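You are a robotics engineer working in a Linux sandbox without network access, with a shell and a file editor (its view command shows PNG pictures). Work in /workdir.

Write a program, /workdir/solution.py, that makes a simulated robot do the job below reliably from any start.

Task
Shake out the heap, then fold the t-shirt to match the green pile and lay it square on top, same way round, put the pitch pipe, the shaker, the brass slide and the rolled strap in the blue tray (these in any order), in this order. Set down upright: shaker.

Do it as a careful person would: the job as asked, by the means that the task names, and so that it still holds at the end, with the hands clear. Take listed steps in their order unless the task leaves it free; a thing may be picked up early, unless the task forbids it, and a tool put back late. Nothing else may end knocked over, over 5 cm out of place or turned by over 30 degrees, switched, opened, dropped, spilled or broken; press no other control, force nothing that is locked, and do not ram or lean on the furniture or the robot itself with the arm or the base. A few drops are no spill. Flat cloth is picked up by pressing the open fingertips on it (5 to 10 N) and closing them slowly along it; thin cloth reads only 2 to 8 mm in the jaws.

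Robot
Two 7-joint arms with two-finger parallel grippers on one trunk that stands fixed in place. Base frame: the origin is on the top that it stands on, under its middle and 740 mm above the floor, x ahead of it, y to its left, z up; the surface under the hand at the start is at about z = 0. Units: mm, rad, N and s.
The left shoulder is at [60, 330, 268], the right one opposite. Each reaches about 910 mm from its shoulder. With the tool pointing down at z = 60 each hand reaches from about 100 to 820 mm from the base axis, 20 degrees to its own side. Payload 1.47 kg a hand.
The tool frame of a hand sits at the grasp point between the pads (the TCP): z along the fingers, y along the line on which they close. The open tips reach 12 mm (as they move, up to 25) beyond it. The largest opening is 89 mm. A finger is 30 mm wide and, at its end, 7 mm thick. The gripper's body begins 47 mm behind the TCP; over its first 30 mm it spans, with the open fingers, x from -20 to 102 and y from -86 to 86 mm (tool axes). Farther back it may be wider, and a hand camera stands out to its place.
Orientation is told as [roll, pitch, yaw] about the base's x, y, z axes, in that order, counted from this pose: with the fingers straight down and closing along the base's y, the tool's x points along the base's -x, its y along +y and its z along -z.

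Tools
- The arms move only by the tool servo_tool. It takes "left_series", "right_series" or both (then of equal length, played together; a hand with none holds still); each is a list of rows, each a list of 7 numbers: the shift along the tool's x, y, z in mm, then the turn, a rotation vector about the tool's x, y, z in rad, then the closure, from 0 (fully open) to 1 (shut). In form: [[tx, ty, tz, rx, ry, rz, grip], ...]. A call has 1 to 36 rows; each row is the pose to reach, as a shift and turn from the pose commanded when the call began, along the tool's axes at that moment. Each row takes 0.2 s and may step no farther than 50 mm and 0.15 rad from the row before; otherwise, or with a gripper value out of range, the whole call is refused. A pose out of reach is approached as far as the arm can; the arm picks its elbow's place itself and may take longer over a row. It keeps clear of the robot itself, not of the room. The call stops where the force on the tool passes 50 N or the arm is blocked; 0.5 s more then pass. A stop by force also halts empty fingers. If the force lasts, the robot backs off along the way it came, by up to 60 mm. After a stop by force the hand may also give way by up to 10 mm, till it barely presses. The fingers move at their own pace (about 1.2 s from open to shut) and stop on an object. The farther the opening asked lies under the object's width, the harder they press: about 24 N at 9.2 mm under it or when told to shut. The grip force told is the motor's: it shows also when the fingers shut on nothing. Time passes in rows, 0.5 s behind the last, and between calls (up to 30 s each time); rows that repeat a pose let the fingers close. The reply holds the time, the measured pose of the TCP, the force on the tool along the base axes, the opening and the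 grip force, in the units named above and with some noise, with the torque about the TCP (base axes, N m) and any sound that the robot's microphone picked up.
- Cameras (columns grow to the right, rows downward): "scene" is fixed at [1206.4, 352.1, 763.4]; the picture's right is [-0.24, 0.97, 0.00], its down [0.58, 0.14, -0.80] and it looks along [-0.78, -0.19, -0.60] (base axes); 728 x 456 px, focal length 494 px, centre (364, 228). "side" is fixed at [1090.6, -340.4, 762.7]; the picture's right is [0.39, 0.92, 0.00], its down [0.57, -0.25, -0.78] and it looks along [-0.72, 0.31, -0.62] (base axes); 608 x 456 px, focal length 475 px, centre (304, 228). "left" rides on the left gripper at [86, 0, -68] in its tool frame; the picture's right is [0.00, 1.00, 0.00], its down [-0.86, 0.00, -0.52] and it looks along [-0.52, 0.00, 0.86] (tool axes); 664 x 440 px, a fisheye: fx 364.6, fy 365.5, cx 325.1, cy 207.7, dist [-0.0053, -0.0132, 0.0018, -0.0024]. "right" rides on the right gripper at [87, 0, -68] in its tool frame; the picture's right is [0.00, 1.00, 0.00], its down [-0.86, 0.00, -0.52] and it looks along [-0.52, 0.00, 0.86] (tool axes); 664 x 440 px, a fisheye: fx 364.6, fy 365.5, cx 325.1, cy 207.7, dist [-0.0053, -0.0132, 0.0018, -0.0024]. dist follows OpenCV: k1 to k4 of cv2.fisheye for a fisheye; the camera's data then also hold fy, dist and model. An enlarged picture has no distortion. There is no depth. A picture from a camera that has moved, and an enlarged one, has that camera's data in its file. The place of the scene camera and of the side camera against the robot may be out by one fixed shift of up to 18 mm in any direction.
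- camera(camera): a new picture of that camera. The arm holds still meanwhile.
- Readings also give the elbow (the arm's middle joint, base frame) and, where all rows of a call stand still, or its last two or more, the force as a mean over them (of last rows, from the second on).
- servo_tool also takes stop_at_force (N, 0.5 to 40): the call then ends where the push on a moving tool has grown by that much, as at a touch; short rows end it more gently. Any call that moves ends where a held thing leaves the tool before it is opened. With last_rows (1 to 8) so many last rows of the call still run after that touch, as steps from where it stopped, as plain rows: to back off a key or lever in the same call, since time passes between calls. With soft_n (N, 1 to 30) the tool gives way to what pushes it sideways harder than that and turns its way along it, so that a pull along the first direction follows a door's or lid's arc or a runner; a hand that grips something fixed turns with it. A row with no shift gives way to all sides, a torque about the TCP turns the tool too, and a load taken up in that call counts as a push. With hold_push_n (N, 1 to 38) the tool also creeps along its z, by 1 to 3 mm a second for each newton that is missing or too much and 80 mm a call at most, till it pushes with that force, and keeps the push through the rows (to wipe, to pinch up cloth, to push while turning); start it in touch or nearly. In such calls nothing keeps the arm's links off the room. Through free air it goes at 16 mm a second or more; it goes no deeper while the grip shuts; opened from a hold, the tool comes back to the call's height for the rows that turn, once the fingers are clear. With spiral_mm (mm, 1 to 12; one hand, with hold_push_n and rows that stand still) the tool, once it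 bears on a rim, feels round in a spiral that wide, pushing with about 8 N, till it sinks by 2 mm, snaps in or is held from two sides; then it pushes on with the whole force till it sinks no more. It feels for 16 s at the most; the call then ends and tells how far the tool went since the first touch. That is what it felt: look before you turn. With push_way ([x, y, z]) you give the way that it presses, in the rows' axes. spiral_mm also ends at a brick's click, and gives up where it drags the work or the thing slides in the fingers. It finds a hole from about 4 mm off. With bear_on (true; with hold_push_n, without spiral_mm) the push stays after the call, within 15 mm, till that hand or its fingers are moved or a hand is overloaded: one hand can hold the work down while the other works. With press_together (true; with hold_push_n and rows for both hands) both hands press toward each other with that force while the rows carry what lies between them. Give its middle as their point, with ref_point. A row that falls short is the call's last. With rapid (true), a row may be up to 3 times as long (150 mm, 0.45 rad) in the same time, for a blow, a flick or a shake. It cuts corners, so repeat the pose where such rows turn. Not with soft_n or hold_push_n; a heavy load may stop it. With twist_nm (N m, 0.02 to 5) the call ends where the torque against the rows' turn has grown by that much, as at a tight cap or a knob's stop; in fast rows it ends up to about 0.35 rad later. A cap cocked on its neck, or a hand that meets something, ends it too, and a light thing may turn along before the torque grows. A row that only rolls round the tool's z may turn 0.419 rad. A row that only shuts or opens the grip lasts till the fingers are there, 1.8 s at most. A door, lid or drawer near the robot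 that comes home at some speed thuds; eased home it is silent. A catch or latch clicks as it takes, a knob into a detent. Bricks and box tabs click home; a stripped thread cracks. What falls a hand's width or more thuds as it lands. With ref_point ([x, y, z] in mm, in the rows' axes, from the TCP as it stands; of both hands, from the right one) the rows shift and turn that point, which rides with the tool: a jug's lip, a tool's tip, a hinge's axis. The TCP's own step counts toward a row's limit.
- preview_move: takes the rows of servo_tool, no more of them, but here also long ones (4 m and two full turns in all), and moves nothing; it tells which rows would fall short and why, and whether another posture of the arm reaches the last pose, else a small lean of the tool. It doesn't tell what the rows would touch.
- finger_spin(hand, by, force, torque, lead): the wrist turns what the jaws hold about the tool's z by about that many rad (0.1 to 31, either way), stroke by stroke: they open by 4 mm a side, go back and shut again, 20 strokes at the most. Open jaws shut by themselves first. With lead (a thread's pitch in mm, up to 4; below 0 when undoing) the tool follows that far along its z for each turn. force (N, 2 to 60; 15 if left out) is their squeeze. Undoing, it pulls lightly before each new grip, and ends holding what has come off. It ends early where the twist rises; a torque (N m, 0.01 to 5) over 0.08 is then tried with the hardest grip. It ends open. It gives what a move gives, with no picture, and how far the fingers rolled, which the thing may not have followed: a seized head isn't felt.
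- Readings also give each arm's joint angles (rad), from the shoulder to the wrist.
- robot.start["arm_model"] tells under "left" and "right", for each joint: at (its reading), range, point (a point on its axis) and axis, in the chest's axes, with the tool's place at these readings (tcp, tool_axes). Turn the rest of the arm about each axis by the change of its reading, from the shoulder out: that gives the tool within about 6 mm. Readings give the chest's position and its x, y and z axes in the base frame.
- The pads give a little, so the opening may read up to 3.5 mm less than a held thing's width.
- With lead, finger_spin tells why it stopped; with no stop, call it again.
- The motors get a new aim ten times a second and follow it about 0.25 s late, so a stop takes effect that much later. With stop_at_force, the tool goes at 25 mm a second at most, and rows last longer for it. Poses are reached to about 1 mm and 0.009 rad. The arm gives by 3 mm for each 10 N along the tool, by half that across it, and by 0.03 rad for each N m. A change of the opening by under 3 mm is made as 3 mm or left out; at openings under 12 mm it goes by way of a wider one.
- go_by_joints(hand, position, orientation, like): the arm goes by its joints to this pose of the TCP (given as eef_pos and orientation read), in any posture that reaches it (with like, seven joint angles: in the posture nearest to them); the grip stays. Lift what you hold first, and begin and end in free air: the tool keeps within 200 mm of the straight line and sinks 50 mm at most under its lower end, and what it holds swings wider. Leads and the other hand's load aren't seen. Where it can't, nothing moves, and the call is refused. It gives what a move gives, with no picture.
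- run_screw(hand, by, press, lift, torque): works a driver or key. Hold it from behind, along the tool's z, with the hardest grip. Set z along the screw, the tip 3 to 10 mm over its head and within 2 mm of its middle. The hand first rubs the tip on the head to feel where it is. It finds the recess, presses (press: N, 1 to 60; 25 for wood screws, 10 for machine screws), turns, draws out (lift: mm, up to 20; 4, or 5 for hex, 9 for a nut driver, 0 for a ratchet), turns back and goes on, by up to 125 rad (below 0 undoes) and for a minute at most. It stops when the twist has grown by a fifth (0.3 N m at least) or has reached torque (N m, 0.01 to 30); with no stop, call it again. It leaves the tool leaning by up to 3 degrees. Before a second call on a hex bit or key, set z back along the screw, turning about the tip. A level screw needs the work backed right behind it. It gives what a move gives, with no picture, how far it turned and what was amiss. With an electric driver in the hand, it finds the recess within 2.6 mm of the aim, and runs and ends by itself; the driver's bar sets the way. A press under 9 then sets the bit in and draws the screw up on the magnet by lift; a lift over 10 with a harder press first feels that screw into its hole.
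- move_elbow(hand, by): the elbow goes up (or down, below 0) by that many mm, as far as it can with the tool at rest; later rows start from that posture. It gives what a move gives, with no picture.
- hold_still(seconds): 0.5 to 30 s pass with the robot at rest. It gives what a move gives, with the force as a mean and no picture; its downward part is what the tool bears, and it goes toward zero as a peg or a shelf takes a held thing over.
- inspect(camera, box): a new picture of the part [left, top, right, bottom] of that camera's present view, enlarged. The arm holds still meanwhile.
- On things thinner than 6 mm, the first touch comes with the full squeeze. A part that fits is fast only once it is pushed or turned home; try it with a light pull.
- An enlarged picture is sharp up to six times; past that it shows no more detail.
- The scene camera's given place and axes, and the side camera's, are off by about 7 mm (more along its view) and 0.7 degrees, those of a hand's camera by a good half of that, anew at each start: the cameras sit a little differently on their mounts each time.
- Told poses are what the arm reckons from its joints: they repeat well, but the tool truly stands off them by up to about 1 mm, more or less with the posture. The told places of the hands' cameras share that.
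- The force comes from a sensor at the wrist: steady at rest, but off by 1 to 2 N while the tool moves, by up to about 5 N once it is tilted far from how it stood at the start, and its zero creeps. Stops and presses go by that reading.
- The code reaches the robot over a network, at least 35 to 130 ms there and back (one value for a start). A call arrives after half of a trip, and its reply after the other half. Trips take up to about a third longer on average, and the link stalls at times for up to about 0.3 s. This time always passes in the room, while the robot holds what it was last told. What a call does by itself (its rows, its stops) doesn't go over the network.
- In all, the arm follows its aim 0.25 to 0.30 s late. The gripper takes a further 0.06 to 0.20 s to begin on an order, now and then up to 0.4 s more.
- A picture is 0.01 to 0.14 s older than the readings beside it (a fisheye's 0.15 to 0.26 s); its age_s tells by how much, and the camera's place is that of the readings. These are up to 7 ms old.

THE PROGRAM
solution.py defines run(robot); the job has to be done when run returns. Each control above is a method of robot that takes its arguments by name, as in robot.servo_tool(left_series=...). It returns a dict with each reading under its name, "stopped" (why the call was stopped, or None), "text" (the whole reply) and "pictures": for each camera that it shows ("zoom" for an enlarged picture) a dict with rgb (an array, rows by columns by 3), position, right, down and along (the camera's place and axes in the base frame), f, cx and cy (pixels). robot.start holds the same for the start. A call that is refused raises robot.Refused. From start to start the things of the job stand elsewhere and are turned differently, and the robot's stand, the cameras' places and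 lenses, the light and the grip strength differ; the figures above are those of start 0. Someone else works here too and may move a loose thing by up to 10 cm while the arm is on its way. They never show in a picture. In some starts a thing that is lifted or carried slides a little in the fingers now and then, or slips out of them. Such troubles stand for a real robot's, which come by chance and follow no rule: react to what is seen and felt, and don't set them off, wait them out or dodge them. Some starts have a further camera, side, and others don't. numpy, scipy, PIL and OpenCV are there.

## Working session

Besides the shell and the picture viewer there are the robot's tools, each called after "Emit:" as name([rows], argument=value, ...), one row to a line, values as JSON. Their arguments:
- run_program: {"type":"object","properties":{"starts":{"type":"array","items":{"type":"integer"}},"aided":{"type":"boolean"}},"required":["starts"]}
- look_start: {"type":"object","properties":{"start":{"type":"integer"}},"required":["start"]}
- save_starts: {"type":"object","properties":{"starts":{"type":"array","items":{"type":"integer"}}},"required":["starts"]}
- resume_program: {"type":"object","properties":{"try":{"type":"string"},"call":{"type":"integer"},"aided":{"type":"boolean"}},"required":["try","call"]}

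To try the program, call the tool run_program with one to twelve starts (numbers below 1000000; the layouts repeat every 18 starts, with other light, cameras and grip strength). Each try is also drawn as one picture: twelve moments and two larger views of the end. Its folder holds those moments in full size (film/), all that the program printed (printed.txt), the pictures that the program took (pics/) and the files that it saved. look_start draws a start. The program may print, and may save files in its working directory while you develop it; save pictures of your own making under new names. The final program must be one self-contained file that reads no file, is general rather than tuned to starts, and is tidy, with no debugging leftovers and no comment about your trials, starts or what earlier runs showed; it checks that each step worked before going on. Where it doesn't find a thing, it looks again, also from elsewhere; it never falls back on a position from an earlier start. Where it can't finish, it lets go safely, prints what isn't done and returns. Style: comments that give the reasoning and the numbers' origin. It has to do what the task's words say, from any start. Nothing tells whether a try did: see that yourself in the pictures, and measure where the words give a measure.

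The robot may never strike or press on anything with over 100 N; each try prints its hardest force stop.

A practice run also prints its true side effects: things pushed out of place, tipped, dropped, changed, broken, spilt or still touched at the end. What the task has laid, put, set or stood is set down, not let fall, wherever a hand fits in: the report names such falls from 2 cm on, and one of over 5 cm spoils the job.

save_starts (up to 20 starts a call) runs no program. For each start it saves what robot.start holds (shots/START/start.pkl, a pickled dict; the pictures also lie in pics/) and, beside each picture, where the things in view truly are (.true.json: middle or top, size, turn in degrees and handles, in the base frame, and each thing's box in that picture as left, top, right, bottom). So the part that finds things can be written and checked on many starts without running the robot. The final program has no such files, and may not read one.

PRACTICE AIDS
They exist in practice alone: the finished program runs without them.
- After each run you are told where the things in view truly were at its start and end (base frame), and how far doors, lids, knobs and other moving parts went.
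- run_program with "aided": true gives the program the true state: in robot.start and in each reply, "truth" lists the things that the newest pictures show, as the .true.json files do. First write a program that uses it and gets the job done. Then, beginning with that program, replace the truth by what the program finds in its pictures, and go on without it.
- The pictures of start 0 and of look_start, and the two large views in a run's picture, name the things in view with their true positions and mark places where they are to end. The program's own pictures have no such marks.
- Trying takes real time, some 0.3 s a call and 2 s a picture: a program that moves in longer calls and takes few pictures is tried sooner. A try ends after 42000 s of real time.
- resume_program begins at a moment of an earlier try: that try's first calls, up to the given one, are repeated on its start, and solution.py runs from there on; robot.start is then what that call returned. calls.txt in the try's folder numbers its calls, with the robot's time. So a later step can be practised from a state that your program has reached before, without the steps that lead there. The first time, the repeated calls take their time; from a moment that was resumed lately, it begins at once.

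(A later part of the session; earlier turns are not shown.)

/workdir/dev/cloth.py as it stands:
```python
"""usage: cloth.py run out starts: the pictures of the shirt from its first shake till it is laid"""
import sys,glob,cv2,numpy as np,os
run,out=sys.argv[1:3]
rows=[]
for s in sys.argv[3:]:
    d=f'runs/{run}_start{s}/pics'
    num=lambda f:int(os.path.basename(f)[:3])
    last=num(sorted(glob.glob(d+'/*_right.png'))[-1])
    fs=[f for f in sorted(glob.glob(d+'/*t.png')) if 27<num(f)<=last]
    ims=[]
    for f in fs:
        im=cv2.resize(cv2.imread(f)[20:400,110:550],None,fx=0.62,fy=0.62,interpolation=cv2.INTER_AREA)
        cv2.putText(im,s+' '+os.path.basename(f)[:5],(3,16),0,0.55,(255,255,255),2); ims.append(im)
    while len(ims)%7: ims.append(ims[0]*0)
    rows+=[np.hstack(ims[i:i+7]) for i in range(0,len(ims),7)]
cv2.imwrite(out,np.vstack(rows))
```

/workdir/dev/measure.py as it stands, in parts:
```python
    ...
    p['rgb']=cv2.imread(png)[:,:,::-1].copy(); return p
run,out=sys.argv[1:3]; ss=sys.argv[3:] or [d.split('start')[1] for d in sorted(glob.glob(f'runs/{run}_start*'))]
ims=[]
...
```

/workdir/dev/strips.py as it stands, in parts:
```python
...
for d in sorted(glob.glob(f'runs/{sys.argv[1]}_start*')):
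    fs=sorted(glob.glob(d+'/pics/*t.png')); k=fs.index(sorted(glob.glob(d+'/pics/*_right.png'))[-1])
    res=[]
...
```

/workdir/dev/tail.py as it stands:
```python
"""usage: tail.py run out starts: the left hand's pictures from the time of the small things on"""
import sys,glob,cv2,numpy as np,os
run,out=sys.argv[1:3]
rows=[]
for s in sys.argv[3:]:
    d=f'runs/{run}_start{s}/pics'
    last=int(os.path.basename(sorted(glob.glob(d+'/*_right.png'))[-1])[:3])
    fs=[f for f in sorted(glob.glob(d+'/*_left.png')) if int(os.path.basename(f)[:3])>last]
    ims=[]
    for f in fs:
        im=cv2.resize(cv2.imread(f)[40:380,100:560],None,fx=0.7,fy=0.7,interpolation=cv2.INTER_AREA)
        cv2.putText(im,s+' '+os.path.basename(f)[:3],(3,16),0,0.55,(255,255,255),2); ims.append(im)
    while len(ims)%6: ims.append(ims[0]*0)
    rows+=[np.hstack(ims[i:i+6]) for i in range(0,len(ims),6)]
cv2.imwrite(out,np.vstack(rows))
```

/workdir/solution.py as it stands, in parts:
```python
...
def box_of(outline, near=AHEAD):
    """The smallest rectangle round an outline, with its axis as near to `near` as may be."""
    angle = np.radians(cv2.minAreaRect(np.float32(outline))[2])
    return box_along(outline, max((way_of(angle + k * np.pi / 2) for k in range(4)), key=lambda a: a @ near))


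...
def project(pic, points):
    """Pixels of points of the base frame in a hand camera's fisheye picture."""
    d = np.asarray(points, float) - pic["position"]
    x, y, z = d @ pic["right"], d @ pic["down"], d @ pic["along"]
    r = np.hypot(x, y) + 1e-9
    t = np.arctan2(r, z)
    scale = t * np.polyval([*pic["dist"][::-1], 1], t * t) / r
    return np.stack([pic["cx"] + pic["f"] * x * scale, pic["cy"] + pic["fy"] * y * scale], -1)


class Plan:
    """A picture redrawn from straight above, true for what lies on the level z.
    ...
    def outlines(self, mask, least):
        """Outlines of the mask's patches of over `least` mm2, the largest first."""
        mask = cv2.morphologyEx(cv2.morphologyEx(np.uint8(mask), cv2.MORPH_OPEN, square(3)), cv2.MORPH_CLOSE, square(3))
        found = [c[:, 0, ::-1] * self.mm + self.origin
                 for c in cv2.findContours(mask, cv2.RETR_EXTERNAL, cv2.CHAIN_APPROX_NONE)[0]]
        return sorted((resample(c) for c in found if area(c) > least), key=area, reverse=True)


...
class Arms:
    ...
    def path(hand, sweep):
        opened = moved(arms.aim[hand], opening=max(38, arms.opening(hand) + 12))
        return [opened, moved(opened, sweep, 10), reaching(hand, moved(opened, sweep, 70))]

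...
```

Emit:
run_program(starts=[234,235,239,240,241,242,243,244,245,246,248,250])

```text
start 234: the program ran to its end; ended at 273 s after 189 calls; force stops 0; side effects: none; picture: runs/023_start234/film.png
truly, at the start (base frame, mm): green t-shirt middle [620.0, -365.0, 34.0], its own corners (two of the hem, then the upper outer ends) [[551.0, -367.0, 2.0], [607.0, -366.0, 1.0], [652.0, -457.0, 1.0], [558.0, -285.0, 5.0]], the middle of its top edge [712.0, -367.0, 2.0], 21% lying open; pitch pipe middle [236.0, 471.0, 9.0], turned -90.0 degrees; lesson box top [454.0, 429.0, 4.0], turned -92.0 degrees; shaker middle [219.0, 401.0, 26.0], turned -100.0 degrees; brass slide middle [298.0, 468.0, 25.0], turned -85.0 degrees; rolled strap middle [320.0, 366.0, 20.0], turned -90.0 degrees; folded green t-shirt middle [318.0, -247.0, 39.0], turned -71.0 degrees; folded green t-shirt middle [316.0, -242.0, 18.0], turned -74.0 degrees
truly, at the end (base frame, mm): green t-shirt middle [298.0, -253.0, 66.0], its own corners (two of the hem, then the upper outer ends) [[325.0, -202.0, 59.0], [329.0, -249.0, 62.0], [338.0, -279.0, 59.0], [337.0, -255.0, 78.0]], the middle of its top edge [418.0, -212.0, 51.0], 27% lying open; pitch pipe middle [493.0, 453.0, 13.0], turned -121.0 degrees; lesson box top [454.0, 429.0, 4.0], turned -92.0 degrees; shaker middle [419.0, 396.0, 30.0], turned -102.0 degrees; brass slide middle [489.0, 387.0, 29.0], turned -87.0 degrees; rolled strap middle [419.0, 460.0, 24.0], turned -92.0 degrees; blue tray middle [454.0, 429.0, 18.0], turned -92.0 degrees
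Done.

start 235: the program ran to its end; ended at 332 s after 228 calls; force stops 0; side effects: none; picture: runs/023_start235/film.png
truly, at the start (base frame, mm): green t-shirt middle [577.0, -372.0, 34.0], its own corners (two of the hem, then the upper outer ends) [[508.0, -367.0, 2.0], [563.0, -372.0, 1.0], [598.0, -468.0, 1.0], [524.0, -286.0, 5.0]], the middle of its top edge [667.0, -385.0, 2.0], 21% lying open; pitch pipe middle [184.0, 424.0, 9.0], turned -102.0 degrees; lesson box top [398.0, 416.0, 4.0], turned -87.0 degrees; shaker middle [175.0, 321.0, 26.0], turned -107.0 degrees; brass slide middle [259.0, 407.0, 25.0], turned -60.0 degrees; rolled strap middle [256.0, 332.0, 20.0], turned -99.0 degrees; blue tray middle [398.0, 416.0, 18.0], turned -87.0 degrees; napkin middle [582.0, 412.0, 18.0], its own corners [[606.0, 521.0, 1.0], [562.0, 439.0, 2.0], [546.0, 280.0, 1.0], [634.0, 389.0, 1.0]], 26% lying open
truly, at the end (base frame, mm): green t-shirt middle [267.0, -325.0, 66.0], its own corners (two of the hem, then the upper outer ends) [[327.0, -315.0, 59.0], [300.0, -343.0, 60.0], [238.0, -382.0, 66.0], [312.0, -295.0, 66.0]], the middle of its top edge [389.0, -358.0, 51.0], 25% lying open; pitch pipe middle [434.0, 440.0, 13.0], turned -130.0 degrees; lesson box top [398.0, 416.0, 4.0], turned -87.0 degrees; shaker middle [365.0, 377.0, 30.0], turned -33.0 degrees; brass slide middle [438.0, 374.0, 29.0], turned -58.0 degrees; rolled strap middle [361.0, 442.0, 24.0], turned -96.0 degrees; blue tray middle [398.0, 416.0, 18.0], turned -87.0 degrees; folded green t-shirt middle [289.0, -328.0, 39.0], turned -97.0 degrees; folded green t-shirt middle [287.0, -330.0, 18.0], turned -100.0 degrees
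Trying again: a move was stopped: stopped in row 5 (left hand): the held thing left the tool; the commanded pose is now the measured one
Done.

start 239: the program ran to its end; ended at 290 s after 191 calls; force stops 0; side effects: none; picture: runs/023_start239/film.png
truly, at the start (base frame, mm): green t-shirt middle [636.0, -382.0, 34.0], its own corners (two of the hem, then the upper outer ends) [[567.0, -385.0, 2.0], [623.0, -383.0, 1.0], [668.0, -474.0, 1.0], [573.0, -303.0, 5.0]], the middle of its top edge [728.0, -383.0, 2.0], 21% lying open; pitch pipe middle [238.0, 414.0, 9.0], turned -92.0 degrees; lesson box top [452.0, 422.0, 4.0], turned -87.0 degrees; shaker middle [238.0, 312.0, 26.0], turned -81.0 degrees; brass slide middle [300.0, 413.0, 25.0], turned -90.0 degrees; rolled strap middle [317.0, 319.0, 20.0], turned -87.0 degrees
truly, at the end (base frame, mm): green t-shirt middle [327.0, -364.0, 66.0], its own corners (two of the hem, then the upper outer ends) [[376.0, -354.0, 58.0], [377.0, -396.0, 56.0], [346.0, -345.0, 58.0], [345.0, -397.0, 76.0]], the middle of its top edge [445.0, -398.0, 51.0], 25% lying open; pitch pipe middle [489.0, 450.0, 13.0], turned -89.0 degrees; lesson box top [453.0, 422.0, 4.0], turned -87.0 degrees; shaker middle [422.0, 381.0, 30.0], turned -78.0 degrees; brass slide middle [493.0, 382.0, 29.0], turned -86.0 degrees; rolled strap middle [413.0, 446.0, 24.0], turned -84.0 degrees; folded green t-shirt middle [351.0, -368.0, 39.0], turned -104.0 degrees; blue tray middle [453.0, 422.0, 18.0], turned -87.0 degrees; folded green t-shirt middle [349.0, -366.0, 18.0], turned -107.0 degrees; shirt board middle [349.0, -364.0, 4.0], turned -105.0 degrees
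Done.

start 240: the program ran to its end; ended at 296 s after 204 calls; force stops 0; side effects: none; picture: runs/023_start240/film.png
truly, at the start (base frame, mm): green t-shirt middle [625.0, -397.0, 34.0], its own corners (two of the hem, then the upper outer ends) [[556.0, -387.0, 2.0], [612.0, -396.0, 1.0], [640.0, -493.0, 1.0], [577.0, -307.0, 5.0]], the middle of its top edge [715.0, -415.0, 2.0], 21% lying open; pitch pipe middle [227.0, 416.0, 9.0], turned -84.0 degrees; lesson box top [455.0, 426.0, 4.0], turned -92.0 degrees; shaker middle [223.0, 335.0, 26.0], turned -95.0 degrees; brass slide middle [316.0, 393.0, 25.0], turned -101.0 degrees; rolled strap middle [313.0, 331.0, 20.0], turned -83.0 degrees
truly, at the end (base frame, mm): green t-shirt middle [304.0, -308.0, 64.0], its own corners (two of the hem, then the upper outer ends) [[359.0, -256.0, 58.0], [381.0, -286.0, 68.0], [320.0, -304.0, 64.0], [316.0, -325.0, 71.0]], the middle of its top edge [415.0, -303.0, 51.0], 27% lying open; pitch pipe middle [493.0, 450.0, 13.0], turned -101.0 degrees; lesson box top [455.0, 426.0, 4.0], turned -92.0 degrees; shaker middle [420.0, 390.0, 30.0], turned -97.0 degrees; brass slide middle [491.0, 384.0, 29.0], turned -39.0 degrees; rolled strap middle [417.0, 456.0, 24.0], turned -95.0 degrees; blue tray middle [455.0, 426.0, 18.0], turned -92.0 degrees; folded green t-shirt middle [316.0, -309.0, 39.0], turned -77.0 degrees
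Trying again: the fingers did not get down beside the rolled strap
Done.

start 241: the program ran to its end; ended at 277 s after 191 calls; force stops 0; side effects: none; picture: runs/023_start241/film.png
truly, at the start (base frame, mm): green t-shirt middle [568.0, -67.0, 34.0], its own corners (two of the hem, then the upper outer ends) [[499.0, -64.0, 2.0], [554.0, -67.0, 1.0], [592.0, -162.0, 1.0], [512.0, 17.0, 5.0]], the middle of its top edge [659.0, -76.0, 2.0], 21% lying open; pitch pipe middle [198.0, 662.0, 9.0], turned -78.0 degrees; lesson box top [395.0, 679.0, 4.0], turned -90.0 degrees; shaker middle [172.0, 573.0, 26.0], turned -104.0 degrees; brass slide middle [263.0, 651.0, 25.0], turned -73.0 degrees; rolled strap middle [256.0, 580.0, 20.0], turned -93.0 degrees; folded green t-shirt middle [275.0, -92.0, 39.0], turned -94.0 degrees; folded green t-shirt middle [273.0, -93.0, 18.0], turned -96.0 degrees; shirt board middle [272.0, -89.0, 4.0], turned -95.0 degrees
truly, at the end (base frame, mm): green t-shirt middle [262.0, -90.0, 63.0], its own corners (two of the hem, then the upper outer ends) [[337.0, -92.0, 58.0], [341.0, -108.0, 63.0], [277.0, -114.0, 54.0], [285.0, -101.0, 80.0]], the middle of its top edge [367.0, -95.0, 56.0], 27% lying open; pitch pipe middle [432.0, 702.0, 13.0], turned -78.0 degrees; lesson box top [395.0, 679.0, 4.0], turned -90.0 degrees; shaker middle [361.0, 640.0, 30.0], turned -103.0 degrees; brass slide middle [433.0, 640.0, 29.0], turned -72.0 degrees; rolled strap middle [357.0, 707.0, 24.0], turned -93.0 degrees; blue tray middle [395.0, 679.0, 18.0], turned -90.0 degrees; napkin middle [582.0, 662.0, 18.0], its own corners [[606.0, 771.0, 1.0], [562.0, 689.0, 2.0], [546.0, 530.0, 1.0], [634.0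, 639.0, 1.0]], 26% lying open
Done.

start 242: the program ran to its end; ended at 272 s after 188 calls; force stops 0; side effects: none; picture: runs/023_start242/film.png
truly, at the start (base frame, mm): green t-shirt middle [630.0, -328.0, 34.0], its own corners (two of the hem, then the upper outer ends) [[562.0, -316.0, 2.0], [617.0, -326.0, 1.0], [642.0, -425.0, 1.0], [585.0, -237.0, 5.0]], the middle of its top edge [719.0, -349.0, 2.0], 21% lying open; pitch pipe middle [219.0, 468.0, 9.0], turned -104.0 degrees; lesson box top [444.0, 458.0, 4.0], turned -93.0 degrees; shaker middle [222.0, 384.0, 26.0], turned -97.0 degrees; brass slide middle [313.0, 448.0, 25.0], turned -110.0 degrees; rolled strap middle [304.0, 378.0, 20.0], turned -111.0 degrees; folded green t-shirt middle [373.0, -261.0, 39.0], turned -89.0 degrees
truly, at the end (base frame, mm): green t-shirt middle [353.0, -260.0, 66.0], its own corners (two of the hem, then the upper outer ends) [[431.0, -229.0, 63.0], [414.0, -275.0, 65.0], [356.0, -345.0, 58.0], [352.0, -247.0, 60.0]], the middle of its top edge [466.0, -262.0, 51.0], 25% lying open; pitch pipe middle [483.0, 481.0, 13.0], turned -106.0 degrees; lesson box top [444.0, 458.0, 4.0], turned -93.0 degrees; shaker middle [424.0, 491.0, 30.0], turned -101.0 degrees; brass slide middle [480.0, 415.0, 29.0], turned -111.0 degrees; rolled strap middle [405.0, 436.0, 24.0], turned -115.0 degrees; blue tray middle [444.0, 458.0, 18.0], turned -93.0 degrees
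Done.

start 243: the program ran to its end; ended at 297 s after 208 calls; force stops 0; side effects: none; picture: runs/023_start243/film.png
truly, at the start (base frame, mm): green t-shirt middle [640.0, -381.0, 34.0], its own corners (two of the hem, then the upper outer ends) [[571.0, -383.0, 2.0], [627.0, -382.0, 1.0], [671.0, -474.0, 1.0], [579.0, -301.0, 5.0]], the middle of its top edge [732.0, -384.0, 2.0], 21% lying open; pitch pipe middle [218.0, 320.0, 9.0], turned -78.0 degrees; lesson box top [455.0, 287.0, 4.0], turned -90.0 degrees; shaker middle [229.0, 234.0, 26.0], turned -67.0 degrees; brass slide middle [337.0, 302.0, 25.0], turned -101.0 degrees; rolled strap middle [330.0, 239.0, 20.0], turned -92.0 degrees; blue tray middle [455.0, 287.0, 18.0], turned -90.0 degrees; napkin middle [632.0, 312.0, 18.0], its own corners [[656.0, 421.0, 1.0], [612.0, 339.0, 2.0], [596.0, 180.0, 1.0], [684.0, 289.0, 1.0]], 26% lying open; folded green t-shirt middle [315.0, -446.0, 39.0], turned -110.0 degrees
truly, at the end (base frame, mm): green t-shirt middle [297.0, -439.0, 65.0], its own corners (two of the hem, then the upper outer ends) [[371.0, -449.0, 67.0], [366.0, -462.0, 66.0], [265.0, -532.0, 65.0], [306.0, -447.0, 62.0]], the middle of its top edge [398.0, -470.0, 51.0], 25% lying open; pitch pipe middle [492.0, 309.0, 13.0], turned -63.0 degrees; lesson box top [455.0, 287.0, 4.0], turned -91.0 degrees; shaker middle [421.0, 249.0, 30.0], turned -66.0 degrees; brass slide middle [492.0, 248.0, 29.0], turned -144.0 degrees; rolled strap middle [419.0, 316.0, 24.0], turned -92.0 degrees; folded green t-shirt middle [315.0, -446.0, 39.0], turned -110.0 degrees; folded green t-shirt middle [314.0, -439.0, 18.0], turned -113.0 degrees; shirt board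 middle [314.0, -442.0, 4.0], turned -112.0 degrees
Trying again: the pitch pipe was missed
Done.

start 244: the program ran to its end; ended at 336 s after 219 calls; force stops 0; side effects: none; picture: runs/023_start244/film.png
truly, at the start (base frame, mm): green t-shirt middle [617.0, -477.0, 34.0], its own corners (two of the hem, then the upper outer ends) [[548.0, -483.0, 2.0], [604.0, -479.0, 1.0], [653.0, -569.0, 1.0], [551.0, -401.0, 5.0]], the middle of its top edge [708.0, -475.0, 2.0], 21% lying open; pitch pipe middle [241.0, 303.0, 9.0], turned -80.0 degrees; lesson box top [445.0, 314.0, 4.0], turned -88.0 degrees; shaker middle [244.0, 231.0, 26.0], turned -81.0 degrees; brass slide middle [309.0, 314.0, 25.0], turned -85.0 degrees; rolled strap middle [319.0, 214.0, 20.0], turned -84.0 degrees; blue tray middle [445.0, 314.0, 18.0], turned -88.0 degrees; napkin middle [632.0, 312.0, 18.0], its own corners [[656.0, 421.0, 1.0], [612.0, 339.0, 2.0], [596.0, 180.0, 1.0], [684.0, 289.0, 1.0]], 26% lying open; folded green t-shirt middle [330.0, -397.0, 39.0], turned -84.0 degrees; folded green t-shirt middle [330.0, -390.0, 18.0], turned -87.0 degrees; shirt board middle [327.0, -394.0, 4.0], turned -85.0 degrees
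truly, at the end (base frame, mm): green t-shirt middle [304.0, -403.0, 65.0], its own corners (two of the hem, then the upper outer ends) [[384.0, -369.0, 59.0], [360.0, -389.0, 63.0], [318.0, -452.0, 58.0], [323.0, -454.0, 75.0]], the middle of its top edge [413.0, -390.0, 51.0], 25% lying open; pitch pipe middle [482.0, 340.0, 13.0], turned -79.0 degrees; lesson box top [445.0, 314.0, 4.0], turned -88.0 degrees; shaker middle [411.0, 278.0, 30.0], turned -79.0 degrees; brass slide middle [484.0, 273.0, 29.0], turned -82.0 degrees; rolled strap middle [409.0, 341.0, 24.0], turned -83.0 degrees; folded green t-shirt middle [328.0, -397.0, 39.0], turned -84.0 degrees; folded green t-shirt middle [329.0, -390.0, 18.0], turned -86.0 degrees; shirt board middle [325.0, -394.0, 4.0], turned -85.0 degrees
Done.

start 245: the program ran to its end; ended at 346 s after 223 calls; force stops 0; side effects: none; picture: runs/023_start245/film.png
truly, at the start (base frame, mm): green t-shirt middle [634.0, -483.0, 34.0], its own corners (two of the hem, then the upper outer ends) [[565.0, -480.0, 2.0], [620.0, -483.0, 1.0], [656.0, -579.0, 1.0], [579.0, -398.0, 5.0]], the middle of its top edge [725.0, -494.0, 2.0], 21% lying open; pitch pipe middle [235.0, 297.0, 9.0], turned -84.0 degrees; lesson box top [450.0, 324.0, 4.0], turned -94.0 degrees; shaker middle [236.0, 231.0, 26.0], turned -95.0 degrees; brass slide middle [330.0, 327.0, 25.0], turned -102.0 degrees; rolled strap middle [302.0, 221.0, 20.0], turned -75.0 degrees; blue tray middle [450.0, 324.0, 18.0], turned -94.0 degrees; folded green t-shirt middle [347.0, -467.0, 39.0], turned -96.0 degrees
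truly, at the end (base frame, mm): green t-shirt middle [332.0, -462.0, 65.0], its own corners (two of the hem, then the upper outer ends) [[394.0, -444.0, 69.0], [409.0, -460.0, 64.0], [373.0, -429.0, 73.0], [344.0, -493.0, 78.0]], the middle of its top edge [435.0, -455.0, 51.0], 25% lying open; pitch pipe middle [491.0, 343.0, 13.0], turned -73.0 degrees; lesson box top [450.0, 324.0, 4.0], turned -94.0 degrees; shaker middle [413.0, 288.0, 30.0], turned -99.0 degrees; brass slide middle [486.0, 280.0, 29.0], turned -106.0 degrees; rolled strap middle [415.0, 353.0, 24.0], turned -78.0 degrees; folded green t-shirt middle [347.0, -467.0, 39.0], turned -96.0 degrees; folded green t-shirt middle [345.0, -469.0, 18.0], turned -98.0 degrees; shirt board middle [344.0, -464.0, 4.0], turned -97.0 degrees
Trying again: a move was stopped: stopped in row 1 (left hand): the held thing left the tool; the commanded pose is now the measured one
Done.

start 246: the program ran to its end; ended at 279 s after 209 calls; force stops 0; side effects: none; picture: runs/023_start246/film.png
truly, at the start (base frame, mm): green t-shirt middle [631.0, -441.0, 34.0], its own corners (two of the hem, then the upper outer ends) [[561.0, -439.0, 2.0], [617.0, -441.0, 1.0], [655.0, -536.0, 1.0], [574.0, -357.0, 5.0]], the middle of its top edge [722.0, -450.0, 2.0], 21% lying open; pitch pipe middle [237.0, 366.0, 9.0], turned -86.0 degrees; lesson box top [448.0, 352.0, 4.0], turned -89.0 degrees; shaker middle [231.0, 289.0, 26.0], turned -111.0 degrees; brass slide middle [298.0, 380.0, 25.0], turned -57.0 degrees; rolled strap middle [306.0, 287.0, 20.0], turned -67.0 degrees; blue tray middle [448.0, 352.0, 18.0], turned -89.0 degrees; napkin middle [632.0, 362.0, 18.0], its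 own corners [[656.0, 471.0, 1.0], [612.0, 389.0, 2.0], [596.0, 230.0, 1.0], [684.0, 339.0, 1.0]], 26% lying open
truly, at the end (base frame, mm): green t-shirt middle [313.0, -395.0, 66.0], its own corners (two of the hem, then the upper outer ends) [[354.0, -338.0, 59.0], [382.0, -373.0, 56.0], [359.0, -443.0, 63.0], [346.0, -357.0, 68.0]], the middle of its top edge [423.0, -361.0, 53.0], 26% lying open; pitch pipe middle [484.0, 381.0, 13.0], turned -99.0 degrees; lesson box top [448.0, 353.0, 4.0], turned -89.0 degrees; shaker middle [414.0, 317.0, 30.0], turned -111.0 degrees; brass slide middle [487.0, 312.0, 29.0], turned -56.0 degrees; rolled strap middle [411.0, 383.0, 24.0], turned -65.0 degrees; folded green t-shirt middle [331.0, -386.0, 39.0], turned -67.0 degrees; folded green t-shirt middle [328.0, -384.0, 18.0], turned -69.0 degrees; shirt board middle [327.0, -384.0, 4.0], turned -68.0 degrees
Done.

start 248: the program ran to its end; ended at 326 s after 219 calls; force stops 0; side effects: none; picture: runs/023_start248/film.png
truly, at the start (base frame, mm): green t-shirt middle [630.0, -383.0, 34.0], its own corners (two of the hem, then the upper outer ends) [[562.0, -393.0, 2.0], [617.0, -385.0, 1.0], [672.0, -471.0, 1.0], [559.0, -311.0, 5.0]], the middle of its top edge [721.0, -375.0, 2.0], 21% lying open; pitch pipe middle [231.0, 393.0, 9.0], turned -96.0 degrees; lesson box top [447.0, 392.0, 4.0], turned -97.0 degrees; shaker middle [230.0, 313.0, 26.0], turned -93.0 degrees; brass slide middle [317.0, 404.0, 25.0], turned -95.0 degrees; rolled strap middle [300.0, 344.0, 20.0], turned -89.0 degrees; blue tray middle [447.0, 392.0, 18.0], turned -97.0 degrees; napkin middle [632.0, 412.0, 18.0], its own corners [[656.0, 521.0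, 1.0], [612.0, 439.0, 2.0], [596.0, 280.0, 1.0], [684.0, 389.0, 1.0]], 26% lying open
truly, at the end (base frame, mm): green t-shirt middle [318.0, -364.0, 66.0], its own corners (two of the hem, then the upper outer ends) [[390.0, -349.0, 62.0], [357.0, -357.0, 68.0], [331.0, -424.0, 62.0], [324.0, -392.0, 81.0]], the middle of its top edge [428.0, -387.0, 52.0], 25% lying open; pitch pipe middle [489.0, 408.0, 13.0], turned -137.0 degrees; lesson box top [447.0, 393.0, 4.0], turned -97.0 degrees; shaker middle [409.0, 360.0, 30.0], turned -86.0 degrees; brass slide middle [479.0, 349.0, 29.0], turned -151.0 degrees; rolled strap middle [414.0, 424.0, 24.0], turned -97.0 degrees; folded green t-shirt middle [343.0, -363.0, 39.0], turned -101.0 degrees; folded green t-shirt middle [341.0, -364.0, 18.0], turned -104.0 degrees; blue tray middle [447.0, 393.0, 18.0], turned -97.0 degrees; shirt board middle [341.0, -360.0, 4.0], turned -102.0 degrees
Trying again: the fingers did not get down beside the pitch pipe
Trying again: a move was stopped: stopped in row 4 (left hand): the held thing left the tool; the commanded pose is now the measured one
Done.

start 250: the program ran to its end; ended at 283 s after 186 calls; force stops 0; side effects: none; picture: runs/023_start250/film.png
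truly, at the start (base frame, mm): green t-shirt middle [525.0, -496.0, 34.0], its own corners (two of the hem, then the upper outer ends) [[456.0, -494.0, 2.0], [511.0, -496.0, 1.0], [550.0, -590.0, 1.0], [467.0, -413.0, 5.0]], the middle of its top edge [616.0, -504.0, 2.0], 21% lying open; pitch pipe middle [135.0, 216.0, 9.0], turned -98.0 degrees; lesson box top [347.0, 190.0, 4.0], turned -94.0 degrees; shaker middle [149.0, 149.0, 26.0], turned -82.0 degrees; brass slide middle [220.0, 204.0, 25.0], turned -91.0 degrees; rolled strap middle [218.0, 113.0, 20.0], turned -82.0 degrees; blue tray middle [347.0, 190.0, 18.0], turned -94.0 degrees; napkin middle [532.0, 212.0, 18.0], its own corners [[556.0, 321.0, 1.0], [512.0, 239.0, 2.0], [496.0, 80.0, 1.0], [584.0, 189.0, 1.0]], 26% lying open
truly, at the end (base frame, mm): green t-shirt middle [233.0, -570.0, 65.0], its own corners (two of the hem, then the upper outer ends) [[304.0, -571.0, 61.0], [280.0, -594.0, 59.0], [277.0, -551.0, 65.0], [244.0, -585.0, 75.0]], the middle of its top edge [340.0, -605.0, 51.0], 26% lying open; pitch pipe middle [387.0, 213.0, 13.0], turned -86.0 degrees; lesson box top [347.0, 190.0, 4.0], turned -94.0 degrees; shaker middle [311.0, 158.0, 30.0], turned -85.0 degrees; brass slide middle [382.0, 146.0, 29.0], turned -95.0 degrees; rolled strap middle [313.0, 224.0, 24.0], turned -85.0 degrees; folded green t-shirt middle [243.0, -573.0, 39.0], turned -110.0 degrees; folded green t-shirt middle [241.0, -566.0, 18.0], turned -113.0 degrees; shirt board middle [241.0, -569.0, 4.0], turned -111.0 degrees
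Done.
```

```bash
cd /workdir && timeout 280 python3 dev/measure.py 023 viz/m023.jpg; timeout 280 python3 dev/strips.py 023
```

```text
234: pile 217x179 shirt 235x187 turn +2.9 edges collar +13 fold +8 left +8 right +1 fill 0.90/0.92 out(l,r,c,f) [ 3  7 10  1]
235: pile 216x180 shirt 233x176 turn -2.2 edges collar +10 fold +9 left -4 right -2 fill 0.90/0.92 out(l,r,c,f) [ 4  2 10  2]
239: pile 216x179 shirt 232x180 turn +0.1 edges collar +7 fold +10 left -5 right +5 fill 0.91/0.92 out(l,r,c,f) [ 1  1 12  4]
240: pile 216x179 shirt 223x204 turn -0.3 edges collar +8 fold -1 left +14 right +11 fill 0.85/0.92 out(l,r,c,f) [ 4  6 10  4]
241: pile 216x179 shirt 215x197 turn +2.2 edges collar -3 fold +1 left +12 right +10 fill 0.90/0.92 out(l,r,c,f) [1 3 9 2]
242: pile 215x179 shirt 223x177 turn -1.6 edges collar +3 fold +5 left +3 right -3 fill 0.91/0.93 out(l,r,c,f) [1 3 9 1]
243: pile 217x178 shirt 220x198 turn +1.3 edges collar -4 fold +8 left +8 right +12 fill 0.88/0.92 out(l,r,c,f) [ 1 13  8  1]
244: pile 216x179 shirt 222x178 turn -1.4 edges collar -1 fold +7 left +2 right -1 fill 0.92/0.92 out(l,r,c,f) [1 2 9 2]
245: pile 217x179 shirt 219x181 turn +1.3 edges collar -3 fold +7 left +4 right -2 fill 0.92/0.92 out(l,r,c,f) [2 2 7 4]
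246: pile 218x180 shirt 228x202 turn +4.3 edges collar +7 fold +10 left +16 right +5 fill 0.84/0.92 out(l,r,c,f) [11  9 11  1]
248: pile 218x180 shirt 223x183 turn -0.1 edges collar -3 fold +8 left -4 right +7 fill 0.91/0.92 out(l,r,c,f) [1 4 7 4]
250: pile 217x180 shirt 226x181 turn +0.2 edges collar +10 fold -0 left -2 right +3 fill 0.91/0.92 out(l,r,c,f) [ 1  3 12  2]
234 [160 162 161 163 165 160 158 166] [170 161 157 156 171]
235 [156 158 153 154 157 152 145 159] [160 160 156 152 161]
239 [161 164 164 164 164 161 157 164] [169 165 163 159 170]
240 [160 165 162 163 165 164 157 166] [167 166 164 155 167]
241 [168 170 172 174 174 173 170 178] [190 182 179 174 191]
242 [153 158 157 157 157 152 147 160] [169 161 159 148 169]
243 [161 160 162 164 163 157 147 167] [172 168 169 154 183]
244 [156 162 164 165 170 169 163 173] [168 170 167 160 171]
245 [156 169 163 161 159 154 144 169] [168 168 169 161 170]
246 [157 159 158 159 161 162 158 163] [168 164 160 147 169]
248 [161 167 166 165 163 159 152 168] [166 160 160 151 167]
250 [161 164 161 160 159 157 154 165] [164 167 165 164 168]
mean [159 163 162 163 163 160 154 166 169 166 164 157 172]
sd [3.7 3.9 4.4 4.7 4.8 6.2 7.5 5.  6.8 5.8 6.1 7.3 7.5]
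```

View /workdir/viz/m023.jpg

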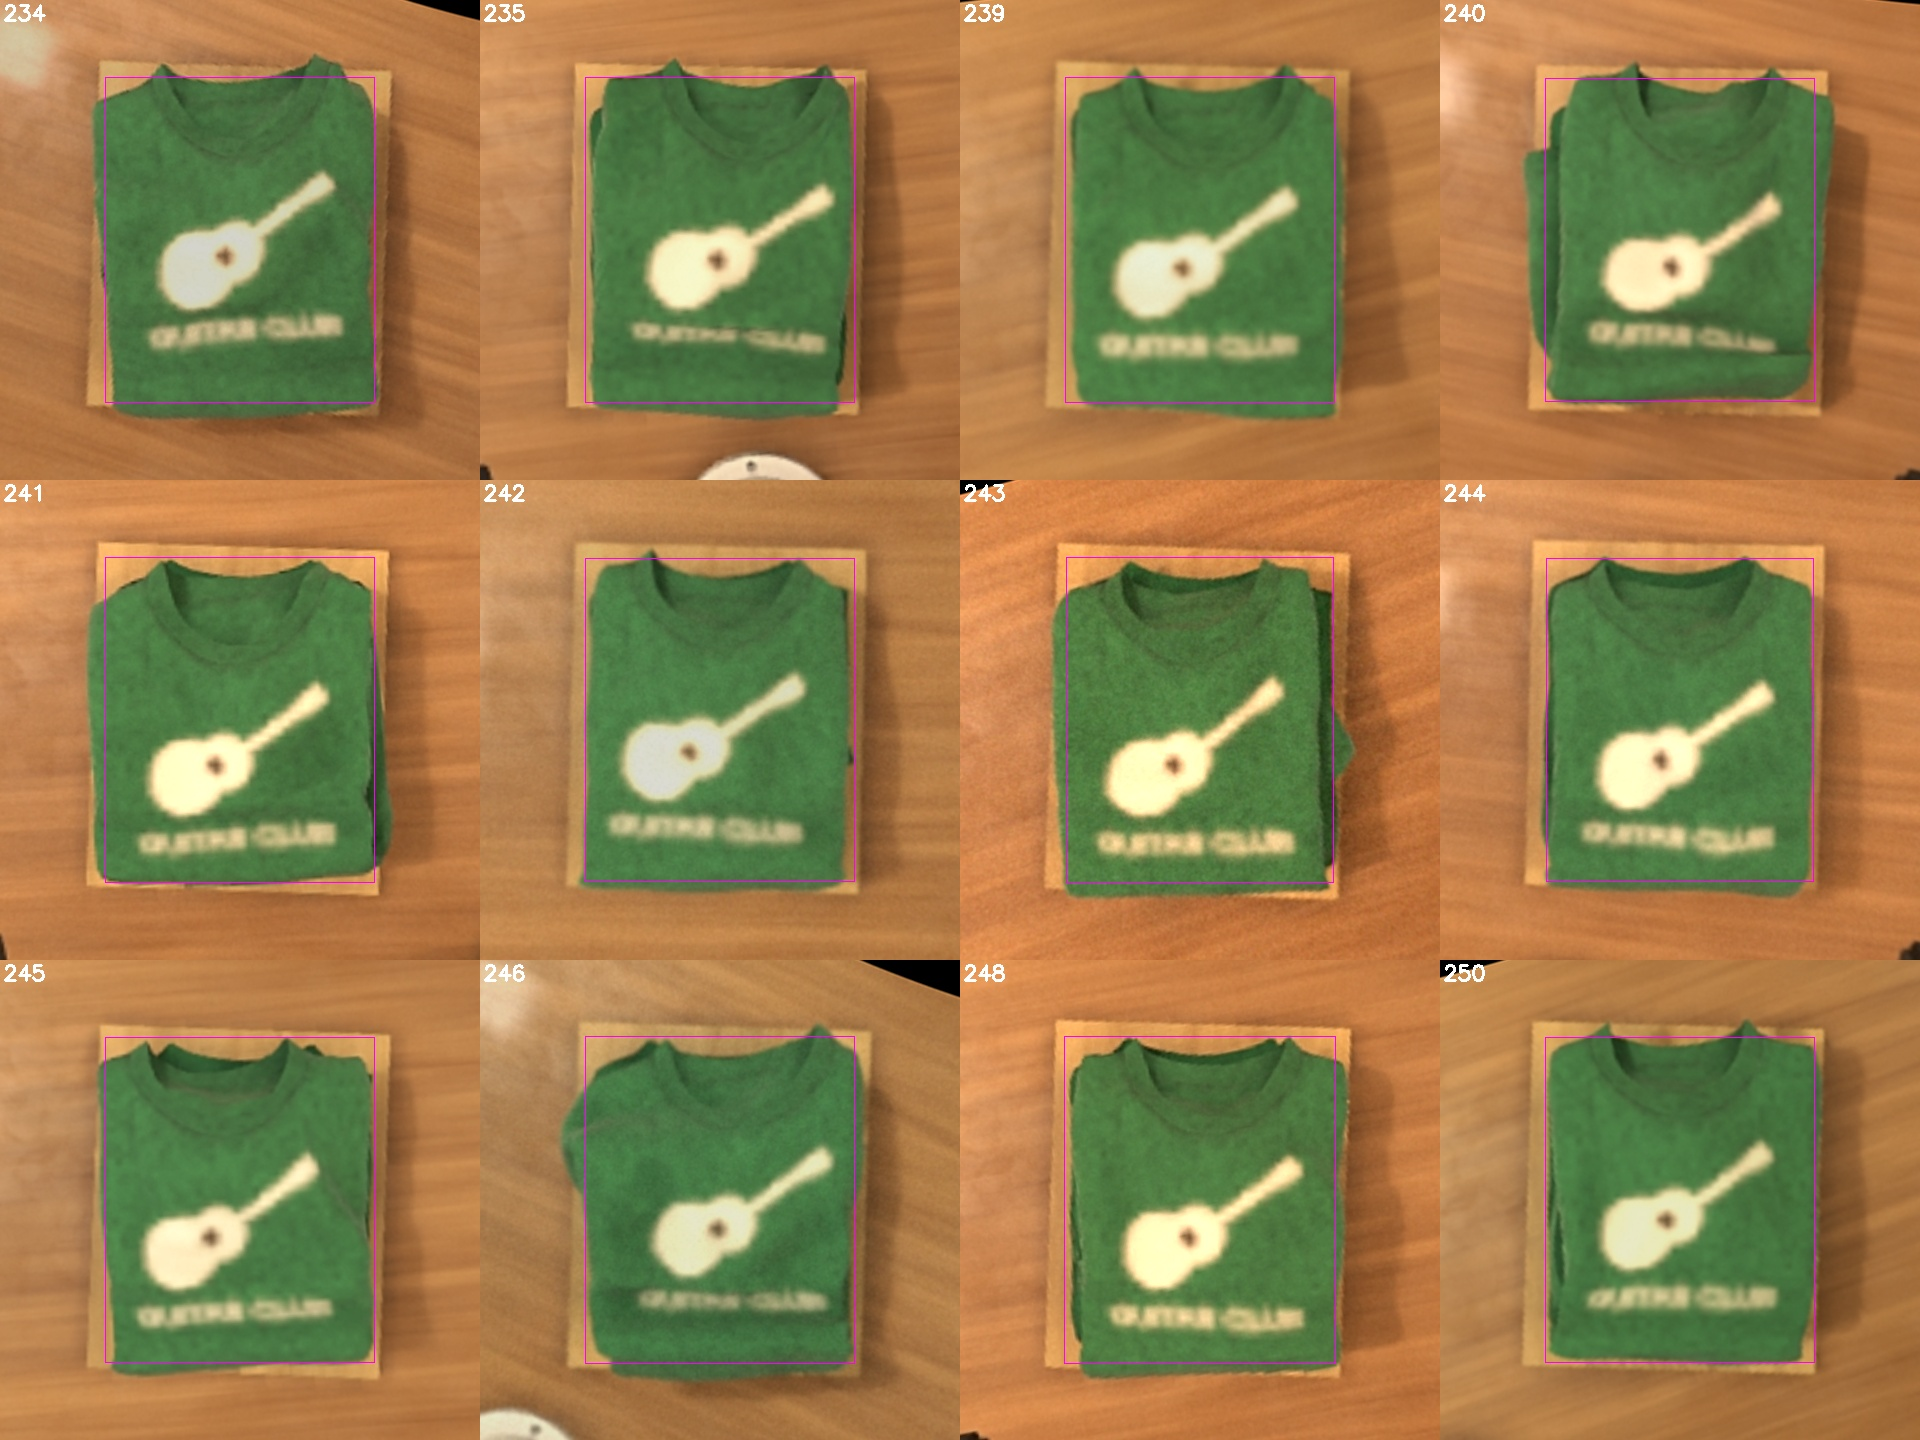

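```bash
cd /workdir && cat > dev/strips_pic.py <<'EOF'
"""usage: strips_pic.py run out [starts]: after the sleeves, the strip and the packet"""
import sys,glob,json,cv2,numpy as np,os
sys.path.insert(0,'/workdir')
import solution as S
def load(png):
    p=json.load(open(png[:-4]+'.json'))
    for k in ('position','right','down','along','dist'):
        if k in p: p[k]=np.array(p[k],float)
    p['rgb']=cv2.imread(png)[:,:,::-1].copy(); return p
run,out=sys.argv[1:3]; ss=sys.argv[3:] or [d.split('start')[1] for d in sorted(glob.glob(f'runs/{run}_start*'))]
cols=[]
for s in ss:
    d=f'runs/{run}_start{s}'
    fs=sorted(glob.glob(d+'/pics/*t.png')); k=fs.index(sorted(glob.glob(d+'/pics/*_right.png'))[-1])
    col=[]
    for j,(f,level) in enumerate(((fs[k-3],4),(fs[k-2],15))):
        pic=load(f)
        if j==0:
            plan=S.Plan(pic,level,mm=1.0); o=min(plan.outlines(plan.green,12000),key=lambda o:abs(o[:,1].mean()-pic['position'][1])); c=S.box_of(o).centre; L=S.box_of(o).length
        plan=S.Plan(pic,level,(c[0]-(240 if j==0 else 40),c[0]+260,c[1]-130,c[1]+130),mm=0.8)
        im=plan.rgb[::-1,::-1,::-1]; im=np.clip(im*(140/np.median(im[...,1][plan.green[::-1,::-1]])),0,255).astype(np.uint8).copy()
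        im=im[:,:324]; im=im[:624 if j==0 else 374]
        if j==0: cv2.putText(im,f'{s} L{L:.0f}',(3,18),0,0.6,(255,255,255),2)
        col.append(im)
    cols.append(np.vstack(col))
cv2.imwrite(out,np.vstack([np.hstack(cols[i:i+6]) for i in range(0,len(cols),6)]))
EOF
timeout 250 python3 dev/strips_pic.py 023 viz/s023.jpg; timeout 250 python3 dev/strips_pic.py 022 viz/s022.jpg
```

```text
(no output)
```

View /workdir/viz/s023.jpg

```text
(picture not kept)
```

View /workdir/viz/s022.jpg

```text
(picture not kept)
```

```bash
cd /workdir && sed -i 's/fx=0.7,fy=0.7/fx=0.52,fy=0.52/; s/len(ims)%6/len(ims)%8/; s/ims\[i:i+6\]/ims[i:i+8]/; s/range(0,len(ims),6)/range(0,len(ims),8)/' dev/tail.py && python3 dev/tail.py 023 viz/t1.jpg 235 240 242; python3 dev/tail.py 023 viz/t2.jpg 243 245 248; python3 dev/cloth.py 023 viz/c1.jpg 245 244
```

```text
(no output)
```

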